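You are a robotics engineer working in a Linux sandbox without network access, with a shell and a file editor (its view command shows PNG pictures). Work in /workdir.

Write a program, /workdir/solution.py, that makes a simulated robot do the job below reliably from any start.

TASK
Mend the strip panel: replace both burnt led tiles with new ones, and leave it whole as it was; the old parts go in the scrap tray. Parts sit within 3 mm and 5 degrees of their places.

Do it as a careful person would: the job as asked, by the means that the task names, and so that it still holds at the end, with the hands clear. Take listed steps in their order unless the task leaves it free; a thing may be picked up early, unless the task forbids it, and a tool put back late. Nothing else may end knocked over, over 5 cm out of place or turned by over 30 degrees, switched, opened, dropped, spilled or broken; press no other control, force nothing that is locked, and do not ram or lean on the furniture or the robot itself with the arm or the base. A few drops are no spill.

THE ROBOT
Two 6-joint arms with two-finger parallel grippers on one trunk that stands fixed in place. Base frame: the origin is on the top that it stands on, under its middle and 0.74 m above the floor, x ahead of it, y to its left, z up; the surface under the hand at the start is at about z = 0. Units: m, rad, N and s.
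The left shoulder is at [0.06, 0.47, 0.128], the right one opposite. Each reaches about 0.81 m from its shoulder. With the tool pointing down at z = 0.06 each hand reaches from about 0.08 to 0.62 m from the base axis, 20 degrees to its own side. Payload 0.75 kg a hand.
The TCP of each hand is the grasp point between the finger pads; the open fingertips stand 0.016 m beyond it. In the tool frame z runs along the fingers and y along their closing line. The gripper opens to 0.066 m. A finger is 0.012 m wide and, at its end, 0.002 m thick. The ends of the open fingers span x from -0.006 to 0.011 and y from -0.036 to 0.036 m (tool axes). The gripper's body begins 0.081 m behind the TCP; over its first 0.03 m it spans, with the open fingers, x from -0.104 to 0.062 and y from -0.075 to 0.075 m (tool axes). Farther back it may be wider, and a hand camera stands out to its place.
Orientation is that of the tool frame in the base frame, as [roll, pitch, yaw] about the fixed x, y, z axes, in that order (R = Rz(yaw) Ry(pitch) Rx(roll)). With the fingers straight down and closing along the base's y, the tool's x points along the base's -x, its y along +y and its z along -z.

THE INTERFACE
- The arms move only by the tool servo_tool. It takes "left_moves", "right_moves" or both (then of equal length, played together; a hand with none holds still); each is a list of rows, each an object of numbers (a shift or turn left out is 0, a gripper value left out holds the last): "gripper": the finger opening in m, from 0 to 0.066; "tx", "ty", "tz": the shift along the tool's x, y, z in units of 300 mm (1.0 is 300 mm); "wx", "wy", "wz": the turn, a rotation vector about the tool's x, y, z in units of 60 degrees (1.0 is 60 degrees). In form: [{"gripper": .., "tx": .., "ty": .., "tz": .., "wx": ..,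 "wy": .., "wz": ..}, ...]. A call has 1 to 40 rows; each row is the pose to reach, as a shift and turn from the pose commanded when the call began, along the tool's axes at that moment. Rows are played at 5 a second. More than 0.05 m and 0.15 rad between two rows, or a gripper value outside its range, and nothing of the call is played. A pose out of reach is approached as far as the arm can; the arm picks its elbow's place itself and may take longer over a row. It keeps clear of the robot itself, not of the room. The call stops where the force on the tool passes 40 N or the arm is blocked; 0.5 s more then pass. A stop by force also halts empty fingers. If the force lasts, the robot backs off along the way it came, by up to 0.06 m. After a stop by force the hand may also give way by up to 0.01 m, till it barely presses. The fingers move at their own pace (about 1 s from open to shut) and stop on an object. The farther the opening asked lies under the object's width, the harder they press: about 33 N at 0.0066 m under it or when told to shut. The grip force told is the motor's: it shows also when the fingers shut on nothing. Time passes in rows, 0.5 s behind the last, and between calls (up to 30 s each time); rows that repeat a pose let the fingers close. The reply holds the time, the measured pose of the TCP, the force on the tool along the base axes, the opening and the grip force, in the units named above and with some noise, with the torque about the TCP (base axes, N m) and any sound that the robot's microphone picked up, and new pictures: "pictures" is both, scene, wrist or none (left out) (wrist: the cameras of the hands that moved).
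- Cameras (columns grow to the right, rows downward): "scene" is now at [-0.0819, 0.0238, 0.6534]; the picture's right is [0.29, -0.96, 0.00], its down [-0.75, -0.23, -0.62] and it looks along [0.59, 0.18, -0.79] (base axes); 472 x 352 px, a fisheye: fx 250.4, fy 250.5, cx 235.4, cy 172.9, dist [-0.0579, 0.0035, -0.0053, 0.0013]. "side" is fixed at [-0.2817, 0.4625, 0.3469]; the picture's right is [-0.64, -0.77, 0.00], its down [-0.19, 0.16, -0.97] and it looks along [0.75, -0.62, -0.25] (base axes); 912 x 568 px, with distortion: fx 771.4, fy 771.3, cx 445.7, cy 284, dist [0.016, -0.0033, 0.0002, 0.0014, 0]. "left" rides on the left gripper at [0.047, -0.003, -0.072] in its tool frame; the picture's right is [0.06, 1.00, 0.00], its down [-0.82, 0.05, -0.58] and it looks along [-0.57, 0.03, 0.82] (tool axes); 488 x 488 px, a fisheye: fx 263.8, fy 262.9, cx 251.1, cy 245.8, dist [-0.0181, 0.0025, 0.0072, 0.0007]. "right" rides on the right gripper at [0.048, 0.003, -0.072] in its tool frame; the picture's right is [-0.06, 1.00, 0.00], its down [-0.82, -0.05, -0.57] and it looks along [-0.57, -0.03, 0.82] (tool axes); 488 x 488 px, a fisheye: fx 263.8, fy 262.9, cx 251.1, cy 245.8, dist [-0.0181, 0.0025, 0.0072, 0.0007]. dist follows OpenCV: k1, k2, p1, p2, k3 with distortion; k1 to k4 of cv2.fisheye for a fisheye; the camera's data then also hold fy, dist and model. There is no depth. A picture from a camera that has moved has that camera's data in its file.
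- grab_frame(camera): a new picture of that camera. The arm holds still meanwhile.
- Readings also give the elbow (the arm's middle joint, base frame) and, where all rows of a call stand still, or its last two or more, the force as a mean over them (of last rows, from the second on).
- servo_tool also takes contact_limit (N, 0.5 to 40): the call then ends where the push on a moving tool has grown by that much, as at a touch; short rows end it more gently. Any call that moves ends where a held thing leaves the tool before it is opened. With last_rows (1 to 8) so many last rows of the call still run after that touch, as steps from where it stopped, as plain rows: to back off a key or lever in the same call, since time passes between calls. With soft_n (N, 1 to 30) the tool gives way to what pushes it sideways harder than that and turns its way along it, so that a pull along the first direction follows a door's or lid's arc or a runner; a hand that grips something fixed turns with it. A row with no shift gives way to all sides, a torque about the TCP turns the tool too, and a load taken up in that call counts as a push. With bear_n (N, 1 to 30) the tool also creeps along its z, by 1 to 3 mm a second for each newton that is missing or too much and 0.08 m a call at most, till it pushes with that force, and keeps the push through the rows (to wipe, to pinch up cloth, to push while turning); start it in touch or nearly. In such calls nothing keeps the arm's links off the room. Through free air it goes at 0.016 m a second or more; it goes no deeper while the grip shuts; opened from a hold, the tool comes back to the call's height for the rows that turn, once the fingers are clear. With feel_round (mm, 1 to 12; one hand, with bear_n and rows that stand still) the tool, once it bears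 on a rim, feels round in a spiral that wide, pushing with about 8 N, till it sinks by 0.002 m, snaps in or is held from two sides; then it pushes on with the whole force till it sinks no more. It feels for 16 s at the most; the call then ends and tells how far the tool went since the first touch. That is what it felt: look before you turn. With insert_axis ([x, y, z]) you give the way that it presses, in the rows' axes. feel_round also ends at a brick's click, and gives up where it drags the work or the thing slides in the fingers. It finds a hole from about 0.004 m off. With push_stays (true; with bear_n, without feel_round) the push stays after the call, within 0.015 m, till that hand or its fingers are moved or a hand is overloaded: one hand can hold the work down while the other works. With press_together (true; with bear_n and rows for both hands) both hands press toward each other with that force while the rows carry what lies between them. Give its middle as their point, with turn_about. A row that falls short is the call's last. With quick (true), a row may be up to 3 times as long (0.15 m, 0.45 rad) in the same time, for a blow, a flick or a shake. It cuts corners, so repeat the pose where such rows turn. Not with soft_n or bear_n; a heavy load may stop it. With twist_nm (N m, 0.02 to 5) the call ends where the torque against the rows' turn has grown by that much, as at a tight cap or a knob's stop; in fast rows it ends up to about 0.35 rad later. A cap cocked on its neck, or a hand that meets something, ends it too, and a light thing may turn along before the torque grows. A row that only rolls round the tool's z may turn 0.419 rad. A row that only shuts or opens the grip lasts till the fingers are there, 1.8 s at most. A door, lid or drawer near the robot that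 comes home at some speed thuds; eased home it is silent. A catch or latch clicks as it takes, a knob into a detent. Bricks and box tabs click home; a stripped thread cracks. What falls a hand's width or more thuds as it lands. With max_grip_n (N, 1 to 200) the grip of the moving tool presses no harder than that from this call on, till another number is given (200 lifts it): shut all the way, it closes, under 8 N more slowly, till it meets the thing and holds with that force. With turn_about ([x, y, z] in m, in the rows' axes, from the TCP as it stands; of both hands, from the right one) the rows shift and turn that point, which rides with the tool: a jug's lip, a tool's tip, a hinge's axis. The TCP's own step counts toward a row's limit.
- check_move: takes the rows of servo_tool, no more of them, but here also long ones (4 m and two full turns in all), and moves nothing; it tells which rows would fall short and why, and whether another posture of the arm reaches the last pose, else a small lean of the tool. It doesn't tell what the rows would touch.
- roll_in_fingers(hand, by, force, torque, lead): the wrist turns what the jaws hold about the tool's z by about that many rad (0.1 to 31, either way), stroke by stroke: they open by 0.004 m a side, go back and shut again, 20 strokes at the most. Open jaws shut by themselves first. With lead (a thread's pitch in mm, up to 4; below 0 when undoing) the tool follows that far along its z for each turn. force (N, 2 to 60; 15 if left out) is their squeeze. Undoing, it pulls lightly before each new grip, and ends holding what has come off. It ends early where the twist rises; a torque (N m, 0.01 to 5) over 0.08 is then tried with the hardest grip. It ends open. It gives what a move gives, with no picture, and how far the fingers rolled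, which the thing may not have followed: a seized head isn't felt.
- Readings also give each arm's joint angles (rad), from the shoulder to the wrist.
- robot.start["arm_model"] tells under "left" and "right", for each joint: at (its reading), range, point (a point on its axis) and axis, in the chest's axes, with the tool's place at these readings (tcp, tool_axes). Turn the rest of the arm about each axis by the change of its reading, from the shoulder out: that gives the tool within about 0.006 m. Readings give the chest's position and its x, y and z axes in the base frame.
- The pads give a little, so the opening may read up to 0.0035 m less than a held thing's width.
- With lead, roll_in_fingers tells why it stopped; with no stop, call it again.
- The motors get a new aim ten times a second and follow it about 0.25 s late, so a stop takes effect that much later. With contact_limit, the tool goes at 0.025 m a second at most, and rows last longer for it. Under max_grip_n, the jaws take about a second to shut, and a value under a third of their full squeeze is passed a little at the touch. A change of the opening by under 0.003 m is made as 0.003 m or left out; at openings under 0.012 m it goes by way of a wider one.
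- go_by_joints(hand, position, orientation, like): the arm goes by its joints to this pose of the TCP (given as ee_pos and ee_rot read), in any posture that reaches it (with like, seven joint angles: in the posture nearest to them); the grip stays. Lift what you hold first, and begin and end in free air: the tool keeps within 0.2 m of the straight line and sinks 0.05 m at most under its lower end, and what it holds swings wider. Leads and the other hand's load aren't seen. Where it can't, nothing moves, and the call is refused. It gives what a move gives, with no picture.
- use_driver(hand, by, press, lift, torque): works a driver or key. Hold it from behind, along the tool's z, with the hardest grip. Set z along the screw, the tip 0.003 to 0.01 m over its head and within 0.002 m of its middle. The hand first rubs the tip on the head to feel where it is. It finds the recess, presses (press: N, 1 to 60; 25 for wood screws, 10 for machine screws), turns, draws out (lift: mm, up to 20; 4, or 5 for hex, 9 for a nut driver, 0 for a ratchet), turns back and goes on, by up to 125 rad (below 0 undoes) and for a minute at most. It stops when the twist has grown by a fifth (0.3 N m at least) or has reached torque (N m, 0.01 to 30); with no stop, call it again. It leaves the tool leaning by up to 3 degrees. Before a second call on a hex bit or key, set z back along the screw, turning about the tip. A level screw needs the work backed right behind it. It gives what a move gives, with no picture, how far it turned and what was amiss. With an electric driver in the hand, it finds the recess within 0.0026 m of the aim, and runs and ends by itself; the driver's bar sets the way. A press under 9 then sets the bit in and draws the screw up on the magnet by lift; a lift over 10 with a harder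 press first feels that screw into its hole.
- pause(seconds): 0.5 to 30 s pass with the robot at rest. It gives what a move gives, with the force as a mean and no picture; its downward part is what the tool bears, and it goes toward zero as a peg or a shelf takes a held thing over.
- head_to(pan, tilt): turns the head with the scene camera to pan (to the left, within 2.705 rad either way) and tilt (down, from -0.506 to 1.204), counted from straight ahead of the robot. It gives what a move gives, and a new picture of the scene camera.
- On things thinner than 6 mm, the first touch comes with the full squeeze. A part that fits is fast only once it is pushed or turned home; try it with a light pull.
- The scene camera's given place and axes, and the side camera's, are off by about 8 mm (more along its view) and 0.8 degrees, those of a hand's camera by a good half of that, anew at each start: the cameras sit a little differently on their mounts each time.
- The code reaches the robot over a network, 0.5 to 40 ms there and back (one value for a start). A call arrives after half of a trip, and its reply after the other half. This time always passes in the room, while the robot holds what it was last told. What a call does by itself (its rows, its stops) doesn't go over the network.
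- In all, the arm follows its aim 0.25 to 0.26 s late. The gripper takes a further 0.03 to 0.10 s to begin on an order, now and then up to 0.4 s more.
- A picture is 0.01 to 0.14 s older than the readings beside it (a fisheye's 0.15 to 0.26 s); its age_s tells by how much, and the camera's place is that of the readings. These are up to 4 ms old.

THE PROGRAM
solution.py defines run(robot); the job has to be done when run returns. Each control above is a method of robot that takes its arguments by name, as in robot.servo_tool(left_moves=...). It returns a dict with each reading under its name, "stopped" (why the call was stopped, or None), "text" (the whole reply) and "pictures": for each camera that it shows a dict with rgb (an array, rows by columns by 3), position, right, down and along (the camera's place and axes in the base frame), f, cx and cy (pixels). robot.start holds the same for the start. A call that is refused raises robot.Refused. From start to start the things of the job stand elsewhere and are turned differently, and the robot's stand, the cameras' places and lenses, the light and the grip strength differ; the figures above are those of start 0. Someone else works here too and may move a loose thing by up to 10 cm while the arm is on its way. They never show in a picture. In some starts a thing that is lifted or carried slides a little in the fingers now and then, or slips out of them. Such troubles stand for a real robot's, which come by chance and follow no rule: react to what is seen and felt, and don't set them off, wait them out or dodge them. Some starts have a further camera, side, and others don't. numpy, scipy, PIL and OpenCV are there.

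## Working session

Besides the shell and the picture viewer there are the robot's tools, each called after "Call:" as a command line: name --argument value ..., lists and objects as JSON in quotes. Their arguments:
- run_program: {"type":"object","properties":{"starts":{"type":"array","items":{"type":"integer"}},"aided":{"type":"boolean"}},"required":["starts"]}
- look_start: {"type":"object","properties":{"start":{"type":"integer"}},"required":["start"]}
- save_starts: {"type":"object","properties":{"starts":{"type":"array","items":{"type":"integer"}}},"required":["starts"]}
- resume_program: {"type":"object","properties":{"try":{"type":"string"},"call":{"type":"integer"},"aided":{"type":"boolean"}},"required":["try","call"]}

Start 0 reads:
time_s: 0.0
left_ee_pos: [0.3354, 0.108, 0.2283]
left_ee_rot: [3.124, -0.014, 3.134]
left_ft_force: [-0.1, -0.6, 0.1]
left_ft_torque: [0.04, 0.0, 0.0]
left_width: 0.066
left_gripper_force: 0.0
left_joint angles: [0.92, 0.363, 0.0, 1.072, 0.0, 1.73, 0.913]
left_elbow: [0.158, 0.341, 0.387]
right_ee_pos: [0.3522, -0.2239, 0.2298]
right_ee_rot: [-3.129, -0.016, -3.138]
right_ft_force: [0.3, 0.1, -0.5]
right_ft_torque: [-0.01, 0.03, 0.02]
right_width: 0.066
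right_gripper_force: 0.1
right_joint angles: [0.7, 0.089, 0.0, 1.456, 0.002, 1.618, 0.695]
right_elbow: [0.1259, -0.415, 0.4221]
chest position: [0.0, 0.0001, 0.1281]
chest axes: [[1.0, -0.0002, 0.0], [0.0002, 1.0, 0.0], [0.0, 0.0, 1.0]]
head pan, tilt: [0.297, 0.906]
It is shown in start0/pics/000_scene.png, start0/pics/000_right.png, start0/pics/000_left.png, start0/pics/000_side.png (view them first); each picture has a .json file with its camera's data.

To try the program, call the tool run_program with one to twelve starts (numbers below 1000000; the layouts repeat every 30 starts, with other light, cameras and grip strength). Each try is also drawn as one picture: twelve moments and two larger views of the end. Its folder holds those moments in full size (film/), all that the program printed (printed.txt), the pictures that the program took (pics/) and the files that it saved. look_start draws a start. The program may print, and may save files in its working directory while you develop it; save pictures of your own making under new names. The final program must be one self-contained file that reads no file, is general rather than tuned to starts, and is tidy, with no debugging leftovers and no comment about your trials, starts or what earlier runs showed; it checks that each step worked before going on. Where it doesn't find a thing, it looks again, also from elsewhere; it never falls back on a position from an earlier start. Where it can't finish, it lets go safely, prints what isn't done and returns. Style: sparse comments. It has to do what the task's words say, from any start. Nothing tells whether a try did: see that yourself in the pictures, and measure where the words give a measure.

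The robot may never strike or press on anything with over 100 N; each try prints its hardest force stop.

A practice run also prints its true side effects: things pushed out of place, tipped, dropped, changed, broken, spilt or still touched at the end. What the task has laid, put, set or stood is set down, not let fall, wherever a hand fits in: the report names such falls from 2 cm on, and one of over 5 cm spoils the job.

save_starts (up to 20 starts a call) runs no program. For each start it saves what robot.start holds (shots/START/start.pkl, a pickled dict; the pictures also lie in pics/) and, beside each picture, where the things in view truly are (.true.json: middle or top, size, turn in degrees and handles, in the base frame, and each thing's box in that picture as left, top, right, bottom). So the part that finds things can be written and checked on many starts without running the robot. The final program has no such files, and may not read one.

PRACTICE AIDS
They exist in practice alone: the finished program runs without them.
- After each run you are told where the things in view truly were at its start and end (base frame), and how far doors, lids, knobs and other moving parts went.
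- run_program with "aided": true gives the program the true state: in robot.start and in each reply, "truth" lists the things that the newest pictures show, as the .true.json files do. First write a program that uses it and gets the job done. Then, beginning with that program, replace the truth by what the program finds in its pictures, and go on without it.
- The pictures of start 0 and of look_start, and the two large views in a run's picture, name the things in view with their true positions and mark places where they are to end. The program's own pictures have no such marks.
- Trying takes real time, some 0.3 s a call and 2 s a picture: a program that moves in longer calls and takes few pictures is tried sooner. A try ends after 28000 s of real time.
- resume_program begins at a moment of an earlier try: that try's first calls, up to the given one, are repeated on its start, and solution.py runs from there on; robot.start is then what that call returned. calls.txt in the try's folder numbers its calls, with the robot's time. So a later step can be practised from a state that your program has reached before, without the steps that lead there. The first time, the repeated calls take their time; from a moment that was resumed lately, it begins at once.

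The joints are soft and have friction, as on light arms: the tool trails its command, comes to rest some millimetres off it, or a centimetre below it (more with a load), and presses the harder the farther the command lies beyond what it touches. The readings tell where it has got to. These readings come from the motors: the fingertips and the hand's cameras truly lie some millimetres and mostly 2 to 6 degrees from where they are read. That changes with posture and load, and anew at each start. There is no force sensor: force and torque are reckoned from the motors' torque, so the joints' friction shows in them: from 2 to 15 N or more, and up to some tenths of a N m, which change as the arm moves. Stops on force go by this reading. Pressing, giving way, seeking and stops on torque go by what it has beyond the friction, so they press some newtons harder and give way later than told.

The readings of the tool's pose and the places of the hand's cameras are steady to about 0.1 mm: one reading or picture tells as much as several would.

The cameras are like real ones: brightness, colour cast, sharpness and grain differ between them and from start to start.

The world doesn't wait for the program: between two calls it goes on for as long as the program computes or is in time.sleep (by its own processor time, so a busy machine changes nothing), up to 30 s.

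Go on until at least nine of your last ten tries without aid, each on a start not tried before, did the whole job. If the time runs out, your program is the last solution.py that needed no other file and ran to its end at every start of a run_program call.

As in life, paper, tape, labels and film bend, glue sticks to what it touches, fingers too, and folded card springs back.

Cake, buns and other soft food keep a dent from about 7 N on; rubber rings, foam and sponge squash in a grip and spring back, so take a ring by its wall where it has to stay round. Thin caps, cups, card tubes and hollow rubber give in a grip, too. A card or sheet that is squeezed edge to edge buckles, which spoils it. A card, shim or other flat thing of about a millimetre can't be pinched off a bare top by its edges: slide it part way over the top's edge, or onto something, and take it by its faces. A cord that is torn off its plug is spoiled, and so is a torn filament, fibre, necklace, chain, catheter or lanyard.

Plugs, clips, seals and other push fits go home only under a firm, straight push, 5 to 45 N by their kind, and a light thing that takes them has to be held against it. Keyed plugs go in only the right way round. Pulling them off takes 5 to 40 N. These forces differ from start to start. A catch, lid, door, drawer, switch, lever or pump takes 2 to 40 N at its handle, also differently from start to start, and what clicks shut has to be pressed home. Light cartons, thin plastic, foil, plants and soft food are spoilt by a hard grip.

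```bash
cd /workdir; ls -laR . | head -50; for f in start0/pics/*.json; do echo $f; cat $f; echo; done; nproc; free -g; python3 -c "import cv2, scipy, numpy, sys; print(cv2.__version__, scipy.__version__, numpy.__version__, sys.version)"
```

```text
.:
total 16
drwxr-xr-x  4 agent agent 4096 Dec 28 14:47 .
drwxr-xr-x 22 root  root  4096 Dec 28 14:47 ..
drwxr-xr-x  2 agent agent 4096 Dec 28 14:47 pics
drwxr-xr-x  3 agent agent 4096 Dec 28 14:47 start0

./pics:
total 8
drwxr-xr-x 2 agent agent 4096 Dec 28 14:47 .
drwxr-xr-x 4 agent agent 4096 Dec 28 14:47 ..

./start0:
total 12
drwxr-xr-x 3 agent agent 4096 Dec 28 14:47 .
drwxr-xr-x 4 agent agent 4096 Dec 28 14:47 ..
drwxr-xr-x 2 agent agent 4096 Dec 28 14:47 pics

./start0/pics:
total 1504
drwxr-xr-x 2 agent agent   4096 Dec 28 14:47 .
drwxr-xr-x 3 agent agent   4096 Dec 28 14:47 ..
-rw-r--r-- 1 agent agent    273 Jan  1  1970 000_left.json
-rw-r--r-- 1 agent agent 354709 Jan  1  1970 000_left.png
-rw-r--r-- 1 agent agent    276 Jan  1  1970 000_right.json
-rw-r--r-- 1 agent agent 302012 Jan  1  1970 000_right.png
-rw-r--r-- 1 agent agent    276 Jan  1  1970 000_scene.json
-rw-r--r-- 1 agent agent 263441 Jan  1  1970 000_scene.png
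-rw-r--r-- 1 agent agent    277 Jan  1  1970 000_side.json
-rw-r--r-- 1 agent agent 585855 Jan  1  1970 000_side.png
start0/pics/000_left.json
{"position": [0.2901, 0.1042, 0.3007], "right": [-0.0548, 0.9984, 0.0182], "down": [0.8255, 0.0349, 0.5634], "along": [0.5618, 0.0459, -0.826], "f": 263.8, "cx": 251.1, "cy": 245.8, "fy": 262.9, "dist": [-0.0181, 0.0025, 0.0072, 0.0007], "model": "fisheye", "age_s": 0.211}
start0/pics/000_right.json
{"position": [0.3056, -0.2216, 0.302], "right": [0.0534, 0.9985, -0.0124], "down": [0.8271, -0.0373, 0.5609], "along": [0.5596, -0.0402, -0.8278], "f": 263.8, "cx": 251.1, "cy": 245.8, "fy": 262.9, "dist": [-0.0181, 0.0025, 0.0072, 0.0007], "model": "fisheye", "age_s": 0.236}
start0/pics/000_scene.json
{"position": [-0.0819, 0.0238, 0.6534], "right": [0.2914, -0.9566, 0.0], "down": [-0.7527, -0.2293, -0.6172], "along": [0.5904, 0.1799, -0.7868], "f": 250.4, "cx": 235.4, "cy": 172.9, "fy": 250.5, "dist": [-0.0579, 0.0035, -0.0053, 0.0013], "model": "fisheye", "age_s": 0.167}
start0/pics/000_side.json
{"position": [-0.2817, 0.4625, 0.3469], "right": [-0.6354, -0.7722, 0.0], "down": [-0.1925, 0.1584, -0.9684], "along": [0.7478, -0.6153, -0.2492], "f": 771.4, "cx": 445.7, "cy": 284.0, "fy": 771.3, "dist": [0.016, -0.0033, 0.0002, 0.0014, 0], "model": "radial", "age_s": 0.071}
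2
               total        used        free      shared  buff/cache   available
Mem:               3           0           3           0           0           3
Swap:              0           0           0
4.12.0 1.16.1 2.3.5 3.13.15 (main, Aug  5 2026, 12:25:43) [GCC 15.3.0]
```

View /workdir/start0/pics/000_scene.png

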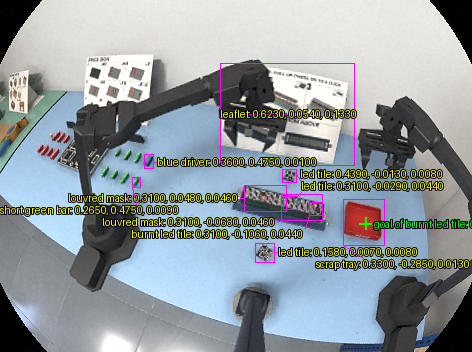

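View /workdir/start0/pics/000_right.png

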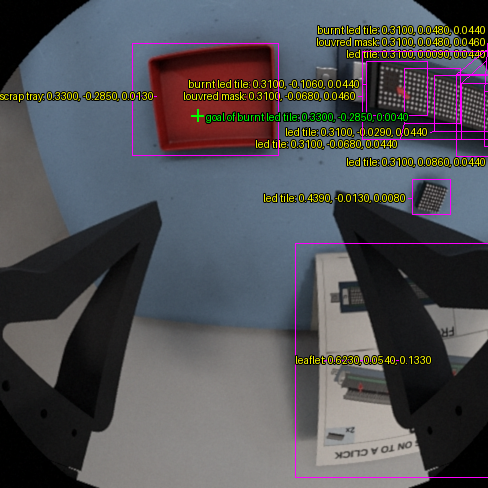

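View /workdir/start0/pics/000_left.png

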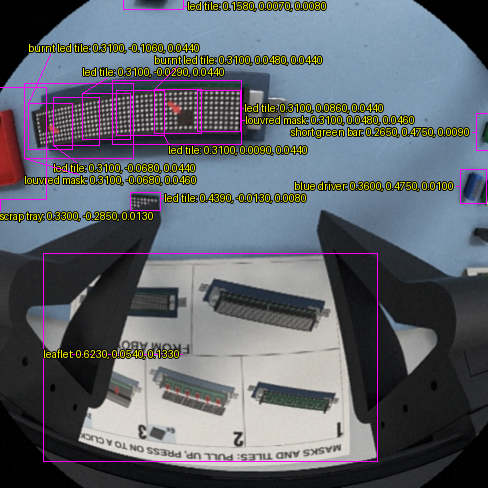

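View /workdir/start0/pics/000_side.png

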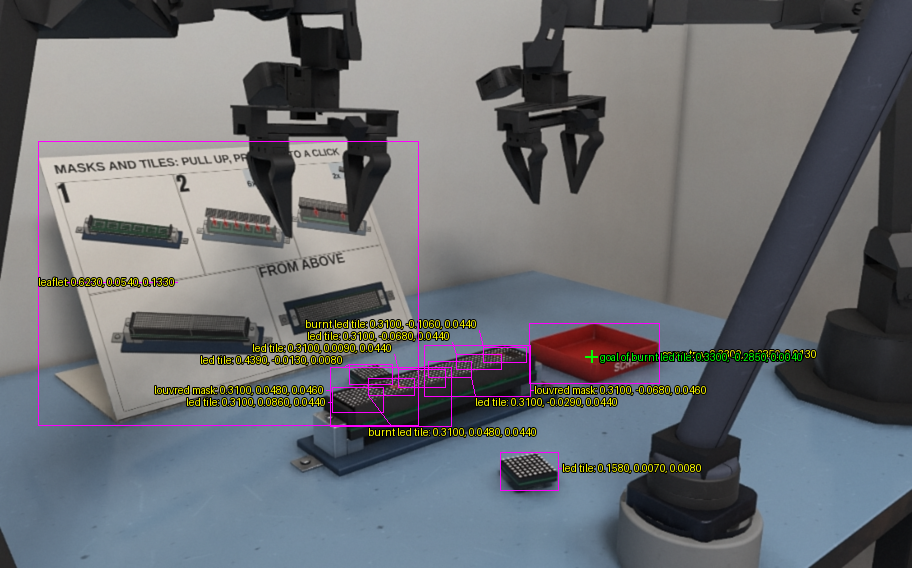

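Call:
save_starts --starts '[0,1,2,3,4,5,6,7,8,9,10,11,12,13,14,15,16,17,18,19]'

```text
shots/0: start.pkl, pics/000_scene.true.json, pics/000_right.true.json, pics/000_left.true.json, pics/000_side.true.json
shots/1: start.pkl, pics/000_scene.true.json, pics/000_right.true.json, pics/000_left.true.json, pics/000_side.true.json
shots/2: start.pkl, pics/000_scene.true.json, pics/000_right.true.json, pics/000_left.true.json, pics/000_side.true.json
shots/3: start.pkl, pics/000_scene.true.json, pics/000_right.true.json, pics/000_left.true.json, pics/000_side.true.json
shots/4: start.pkl, pics/000_scene.true.json, pics/000_right.true.json, pics/000_left.true.json, pics/000_side.true.json
shots/5: start.pkl, pics/000_scene.true.json, pics/000_right.true.json, pics/000_left.true.json, pics/000_side.true.json
shots/6: start.pkl, pics/000_scene.true.json, pics/000_right.true.json, pics/000_left.true.json, pics/000_side.true.json
shots/7: start.pkl, pics/000_scene.true.json, pics/000_right.true.json, pics/000_left.true.json, pics/000_side.true.json
shots/8: start.pkl, pics/000_scene.true.json, pics/000_right.true.json, pics/000_left.true.json, pics/000_side.true.json
shots/9: start.pkl, pics/000_scene.true.json, pics/000_right.true.json, pics/000_left.true.json, pics/000_side.true.json
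shots/10: start.pkl, pics/000_scene.true.json, pics/000_right.true.json, pics/000_left.true.json, pics/000_side.true.json
shots/11: start.pkl, pics/000_scene.true.json, pics/000_right.true.json, pics/000_left.true.json, pics/000_side.true.json
shots/12: start.pkl, pics/000_scene.true.json, pics/000_right.true.json, pics/000_left.true.json, pics/000_side.true.json
shots/13: start.pkl, pics/000_scene.true.json, pics/000_right.true.json, pics/000_left.true.json, pics/000_side.true.json
shots/14: start.pkl, pics/000_scene.true.json, pics/000_right.true.json, pics/000_left.true.json, pics/000_side.true.json
shots/15: start.pkl, pics/000_scene.true.json, pics/000_right.true.json, pics/000_left.true.json, pics/000_side.true.json
shots/16: start.pkl, pics/000_scene.true.json, pics/000_right.true.json, pics/000_left.true.json, pics/000_side.true.json
shots/17: start.pkl, pics/000_scene.true.json, pics/000_right.true.json, pics/000_left.true.json, pics/000_side.true.json
shots/18: start.pkl, pics/000_scene.true.json, pics/000_right.true.json, pics/000_left.true.json, pics/000_side.true.json
shots/19: start.pkl, pics/000_scene.true.json, pics/000_right.true.json, pics/000_left.true.json, pics/000_side.true.json
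```

Call:
save_starts --starts '[20,21,22,23,24,25,26,27,28,29]'

```text
shots/20: start.pkl, pics/000_scene.true.json, pics/000_right.true.json, pics/000_left.true.json, pics/000_side.true.json
shots/21: start.pkl, pics/000_scene.true.json, pics/000_right.true.json, pics/000_left.true.json, pics/000_side.true.json
shots/22: start.pkl, pics/000_scene.true.json, pics/000_right.true.json, pics/000_left.true.json, pics/000_side.true.json
shots/23: start.pkl, pics/000_scene.true.json, pics/000_right.true.json, pics/000_left.true.json, pics/000_side.true.json
shots/24: start.pkl, pics/000_scene.true.json, pics/000_right.true.json, pics/000_left.true.json, pics/000_side.true.json
shots/25: start.pkl, pics/000_scene.true.json, pics/000_right.true.json, pics/000_left.true.json, pics/000_side.true.json
shots/26: start.pkl, pics/000_scene.true.json, pics/000_right.true.json, pics/000_left.true.json, pics/000_side.true.json
shots/27: start.pkl, pics/000_scene.true.json, pics/000_right.true.json, pics/000_left.true.json, pics/000_side.true.json
shots/28: start.pkl, pics/000_scene.true.json, pics/000_right.true.json, pics/000_left.true.json, pics/000_side.true.json
shots/29: start.pkl, pics/000_scene.true.json, pics/000_right.true.json, pics/000_left.true.json, pics/000_side.true.json
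```

```bash
cd /workdir; ls -R shots/0; cat shots/0/pics/000_scene.true.json; echo; cat shots/0/pics/000_left.true.json; echo; python3 -c "
import pickle
d=pickle.load(open('shots/0/start.pkl','rb'))
for k,v in d.items():
    if k=='pictures':
        for c,p in v.items(): print(c,{a:(b if a!='rgb' else b.shape) for a,b in p.items()})
    else: print(k,':',v)
"
```

```text
shots/0:
pics
start.pkl

shots/0/pics:
000_left.json
000_left.png
000_left.true.json
000_right.json
000_right.png
000_right.true.json
000_scene.json
000_scene.png
000_scene.true.json
000_side.json
000_side.png
000_side.true.json
{"time_s": 0.0, "things": [{"name": "led tile", "centre": [0.31, 0.086, 0.044], "size": [0.038, 0.038, 0.016], "yaw": -90.0, "tilt": 0, "foot_top_z": [0.036, 0.052]}, {"name": "led tile", "centre": [0.439, -0.013, 0.008], "size": [0.038, 0.038, 0.016], "yaw": -6.0, "tilt": 0, "foot_top_z": [0.0, 0.016], "box": [282, 169, 296, 182]}, {"name": "led tile", "centre": [0.31, 0.009, 0.044], "size": [0.038, 0.038, 0.016], "yaw": -90.0, "tilt": 0, "foot_top_z": [0.036, 0.052]}, {"name": "led tile", "centre": [0.31, -0.029, 0.044], "size": [0.038, 0.038, 0.016], "yaw": -90.0, "tilt": 0, "foot_top_z": [0.036, 0.052], "box": [283, 196, 297, 209]}, {"name": "led tile", "centre": [0.31, -0.068, 0.044], "size": [0.038, 0.038, 0.016], "yaw": -90.0, "tilt": 0, "foot_top_z": [0.036, 0.052]}, {"name": "led tile", "centre": [0.158, 0.007, 0.008], "size": [0.038, 0.038, 0.016], "yaw": -18.0, "tilt": 0, "foot_top_z": [0.0, 0.016], "box": [255, 243, 274, 262]}, {"name": "louvred mask", "centre": [0.31, 0.048, 0.046], "size": [0.115, 0.045, 0.019], "yaw": -90.0, "tilt": 0, "foot_top_z": [0.036, 0.055], "box": [244, 185, 286, 211]}, {"name": "louvred mask", "centre": [0.31, -0.068, 0.046], "size": [0.115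, 0.045, 0.019], "yaw": -90.0, "tilt": 0, "foot_top_z": [0.036, 0.055], "box": [281, 194, 322, 220]}, {"name": "burnt led tile", "centre": [0.31, 0.048, 0.044], "size": [0.038, 0.038, 0.016], "yaw": -90.0, "tilt": 0, "foot_top_z": [0.036, 0.052]}, {"name": "burnt led tile", "centre": [0.31, -0.106, 0.044], "size": [0.038, 0.038, 0.016], "yaw": -90.0, "tilt": 0, "foot_top_z": [0.036, 0.052], "box": [309, 202, 322, 215]}, {"name": "scrap tray inside", "top": [0.33, -0.285, 0.004], "size": [0.12, 0.1], "yaw": -90.0}, {"name": "scrap tray", "centre": [0.33, -0.285, 0.013], "size": [0.13, 0.11, 0.026], "yaw": -90.0, "tilt": 0, "foot_top_z": [0.0, 0.026], "box": [343, 199, 384, 245]}, {"name": "leaflet", "centre": [0.623, 0.054, 0.133], "size": [0.42, 0.193, 0.265], "yaw": -85.0, "tilt": 0, "foot_top_z": [0.0, 0.265], "box": [220, 63, 354, 165]}, {"name": "blue driver", "centre": [0.36, 0.475, 0.01], "size": [0.018, 0.044, 0.02], "yaw": -89.0, "tilt": 0, "foot_top_z": [0.0, 0.02], "box": [144, 154, 153, 168]}, {"name": "short green bar", "centre": [0.265, 0.475, 0.009], "size": [0.04, 0.012, 0.018], "yaw": -2.0, "tilt": 0, "foot_top_z": [0.0, 0.018], "box": [132, 177, 140, 187]}]}
{"time_s": 0.0, "things": [{"name": "led tile", "centre": [0.31, 0.086, 0.044], "size": [0.038, 0.038, 0.016], "yaw": -90.0, "tilt": 0, "foot_top_z": [0.036, 0.052], "box": [197, 90, 240, 131]}, {"name": "led tile", "centre": [0.439, -0.013, 0.008], "size": [0.038, 0.038, 0.016], "yaw": -6.0, "tilt": 0, "foot_top_z": [0.0, 0.016], "box": [130, 192, 160, 210]}, {"name": "led tile", "centre": [0.31, 0.009, 0.044], "size": [0.038, 0.038, 0.016], "yaw": -90.0, "tilt": 0, "foot_top_z": [0.036, 0.052], "box": [116, 90, 164, 135]}, {"name": "led tile", "centre": [0.31, -0.029, 0.044], "size": [0.038, 0.038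, 0.016], "yaw": -90.0, "tilt": 0, "foot_top_z": [0.036, 0.052], "box": [82, 93, 130, 139]}, {"name": "led tile", "centre": [0.31, -0.068, 0.044], "size": [0.038, 0.038, 0.016], "yaw": -90.0, "tilt": 0, "foot_top_z": [0.036, 0.052], "box": [53, 97, 99, 145]}, {"name": "led tile", "centre": [0.158, 0.007, 0.008], "size": [0.038, 0.038, 0.016], "yaw": -18.0, "tilt": 0, "foot_top_z": [0.0, 0.016], "box": [123, -44, 183, 9]}, {"name": "louvred mask", "centre": [0.31, 0.048, 0.046], "size": [0.115, 0.045, 0.019], "yaw": -90.0, "tilt": 0, "foot_top_z": [0.036, 0.055], "box": [112, 80, 241, 144]}, {"name": "louvred mask", "centre": [0.31, -0.068, 0.046], "size": [0.115, 0.045, 0.019], "yaw": -90.0, "tilt": 0, "foot_top_z": [0.036, 0.055], "box": [24, 83, 133, 158]}, {"name": "burnt led tile", "centre": [0.31, 0.048, 0.044], "size": [0.038, 0.038, 0.016], "yaw": -90.0, "tilt": 0, "foot_top_z": [0.036, 0.052], "box": [154, 89, 201, 133]}, {"name": "burnt led tile", "centre": [0.31, -0.106, 0.044], "size": [0.038, 0.038, 0.016], "yaw": -90.0, "tilt": 0, "foot_top_z": [0.036, 0.052], "box": [28, 103, 72, 149]}, {"name": "scrap tray inside", "top": [0.33, -0.285, 0.004], "size": [0.12, 0.1], "yaw": -90.0}, {"name": "scrap tray", "centre": [0.33, -0.285, 0.013], "size": [0.13, 0.11, 0.026], "yaw": -90.0, "tilt": 0, "foot_top_z": [0.0, 0.026], "box": [-45, 87, 46, 199]}, {"name": "leaflet", "centre": [0.623, 0.054, 0.133], "size": [0.42, 0.193, 0.265], "yaw": -85.0, "tilt": 0, "foot_top_z": [0.0, 0.265], "box": [43, 253, 377, 461]}, {"name": "blue driver", "centre": [0.36, 0.475, 0.01], "size": [0.018, 0.044, 0.02], "yaw": -89.0, "tilt": 0, "foot_top_z": [0.0, 0.02], "box": [460, 169, 486, 203]}, {"name": "short green bar", "centre": [0.265, 0.475, 0.009], "size": [0.04, 0.012, 0.018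], "yaw": -2.0, "tilt": 0, "foot_top_z": [0.0, 0.018], "box": [476, 113, 503, 150]}]}
stopped : None
text : time_s: 0.0
left_ee_pos: [0.3354, 0.108, 0.2283]
left_ee_rot: [3.124, -0.014, 3.134]
left_ft_force: [-0.1, -0.6, 0.1]
left_ft_torque: [0.04, 0.0, 0.0]
left_width: 0.066
left_gripper_force: 0.0
left_joint angles: [0.92, 0.363, 0.0, 1.072, 0.0, 1.73, 0.913]
left_elbow: [0.158, 0.341, 0.387]
right_ee_pos: [0.3522, -0.2239, 0.2298]
right_ee_rot: [-3.129, -0.016, -3.138]
right_ft_force: [0.3, 0.1, -0.5]
right_ft_torque: [-0.01, 0.03, 0.02]
right_width: 0.066
right_gripper_force: 0.1
right_joint angles: [0.7, 0.089, 0.0, 1.456, 0.002, 1.618, 0.695]
right_elbow: [0.1259, -0.415, 0.4221]
chest position: [0.0, 0.0001, 0.1281]
chest axes: [[1.0, -0.0002, 0.0], [0.0002, 1.0, 0.0], [0.0, 0.0, 1.0]]
head pan, tilt: [0.297, 0.906]
time_s : 0.0
left_ee_pos : [0.3354, 0.108, 0.2283]
left_ee_rot : [3.124, -0.014, 3.134]
left_ft_force : [-0.1, -0.6, 0.1]
left_ft_torque : [0.04, 0.0, 0.0]
left_width : 0.066
left_gripper_force : 0.0
left_joint angles : [0.92, 0.363, 0.0, 1.072, 0.0, 1.73, 0.913]
left_elbow : [0.158, 0.341, 0.387]
right_ee_pos : [0.3522, -0.2239, 0.2298]
right_ee_rot : [-3.129, -0.016, -3.138]
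right_ft_force : [0.3, 0.1, -0.5]
right_ft_torque : [-0.01, 0.03, 0.02]
right_width : 0.066
right_gripper_force : 0.1
right_joint angles : [0.7, 0.089, 0.0, 1.456, 0.002, 1.618, 0.695]
right_elbow : [0.1259, -0.415, 0.4221]
chest position : [0.0, 0.0001, 0.1281]
chest axes : [[1.0, -0.0002, 0.0], [0.0002, 1.0, 0.0], [0.0, 0.0, 1.0]]
head pan, tilt : [0.297, 0.906]
scene {'position': array([-0.0819,  0.0238,  0.6534]), 'right': array([ 0.2914, -0.9566,  0.    ]), 'down': array([-0.7527, -0.2293, -0.6172]), 'along': array([ 0.5904,  0.1799, -0.7868]), 'f': 250.4, 'cx': 235.4, 'cy': 172.9, 'fy': 250.5, 'dist': array([-0.0579,  0.0035, -0.0053,  0.0013]), 'model': 'fisheye', 'age_s': 0.167, 'rgb': (352, 472, 3)}
right {'position': array([ 0.3056, -0.2216,  0.302 ]), 'right': array([ 0.0534,  0.9985, -0.0124]), 'down': array([ 0.8271, -0.0373,  0.5609]), 'along': array([ 0.5596, -0.0402, -0.8278]), 'f': 263.8, 'cx': 251.1, 'cy': 245.8, 'fy': 262.9, 'dist': array([-0.0181,  0.0025,  0.0072,  0.0007]), 'model': 'fisheye', 'age_s': 0.236, 'rgb': (488, 488, 3)}
left {'position': array([0.2901, 0.1042, 0.3007]), 'right': array([-0.0548,  0.9984,  0.0182]), 'down': array([0.8255, 0.0349, 0.5634]), 'along': array([ 0.5618,  0.0459, -0.826 ]), 'f': 263.8, 'cx': 251.1, 'cy': 245.8, 'fy': 262.9, 'dist': array([-0.0181,  0.0025,  0.0072,  0.0007]), 'model': 'fisheye', 'age_s': 0.211, 'rgb': (488, 488, 3)}
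side {'position': array([-0.2817,  0.4625,  0.3469]), 'right': array([-0.6354, -0.7722,  0.    ]), 'down': array([-0.1925,  0.1584, -0.9684]), 'along': array([ 0.7478, -0.6153, -0.2492]), 'f': 771.4, 'cx': 445.7, 'cy': 284.0, 'fy': 771.3, 'dist': array([ 0.016 , -0.0033,  0.0002,  0.0014,  0.    ]), 'model': 'radial', 'age_s': 0.071, 'rgb': (568, 912, 3)}
arm_model : {'left': {'at': [0.91979, 0.36268, 0.0, 1.0725, 0.00087, 1.72892, 0.91211], 'range': [[-3.05433, 3.05433], [-1.81514, 1.22173], [0.0, 0.0], [0.03491, 3.10669], [-3.05433, 3.05433], [-1.8326, 2.19911], [-3.05433, 3.05433]], 'point': [[0.06, 0.47, -0.048], [0.06, 0.47, 0.0], [0.06, 0.47, 0.0], [0.1582, 0.341, 0.2594], [0.2783, 0.1834, 0.2864], [0.3384, 0.1046, 0.3], [0.3369, 0.1064, 0.1952]], 'axis': [[0.0, 0.0, -1.0], [0.7954, 0.606, 0.0], [0.0, 0.0, 0.0], [0.7954, 0.606, 0.0], [-0.6005, 0.7881, -0.1352], [0.7955, 0.6059, -0.0008], [0.0143, -0.0174, 0.9997]], 'slides': [False, False, False, False, False, False, False], 'tcp': [0.3356, 0.1081, 0.1003], 'tool_axes': [[-0.9999, 0.0069, 0.0136], [0.0071, 0.9998, 0.0173], [-0.0135, 0.0174, -0.9998]]}, 'right': {'at': [0.69918, 0.08936, 0.0, 1.45491, 0.00227, 1.61775, 0.69394], 'range': [[-3.05433, 3.05433], [-1.81514, 1.22173], [0.0, 0.0], [0.03491, 3.10669], [-3.05433, 3.05433], [-1.8326, 2.19911], [-3.05433, 3.05433]], 'point': [[0.06, -0.47, -0.048], [0.06, -0.47, 0.0], [0.06, -0.47, 0.0], [0.1259, -0.4146, 0.2935], [0.2789, -0.2859, 0.2988], [0.3554, -0.2216, 0.3015], [0.3536, -0.2228, 0.1968]], 'axis': [[0.0, 0.0, 1.0], [-0.6436, 0.7654, 0.0], [0.0, 0.0, 0.0], [-0.6436, 0.7654, 0.0], [0.7651, 0.6433, 0.0265], [-0.6436, 0.7654, 0.0022], [-0.017, -0.0114, -0.9998]], 'slides': [False, False, False, False, False, False, False], 'tcp': [0.3521, -0.2239, 0.1018], 'tool_axes':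 [[-0.9999, -0.0043, 0.0163], [-0.0045, 0.9999, -0.0114], [-0.0162, -0.0114, -0.9998]]}}
```

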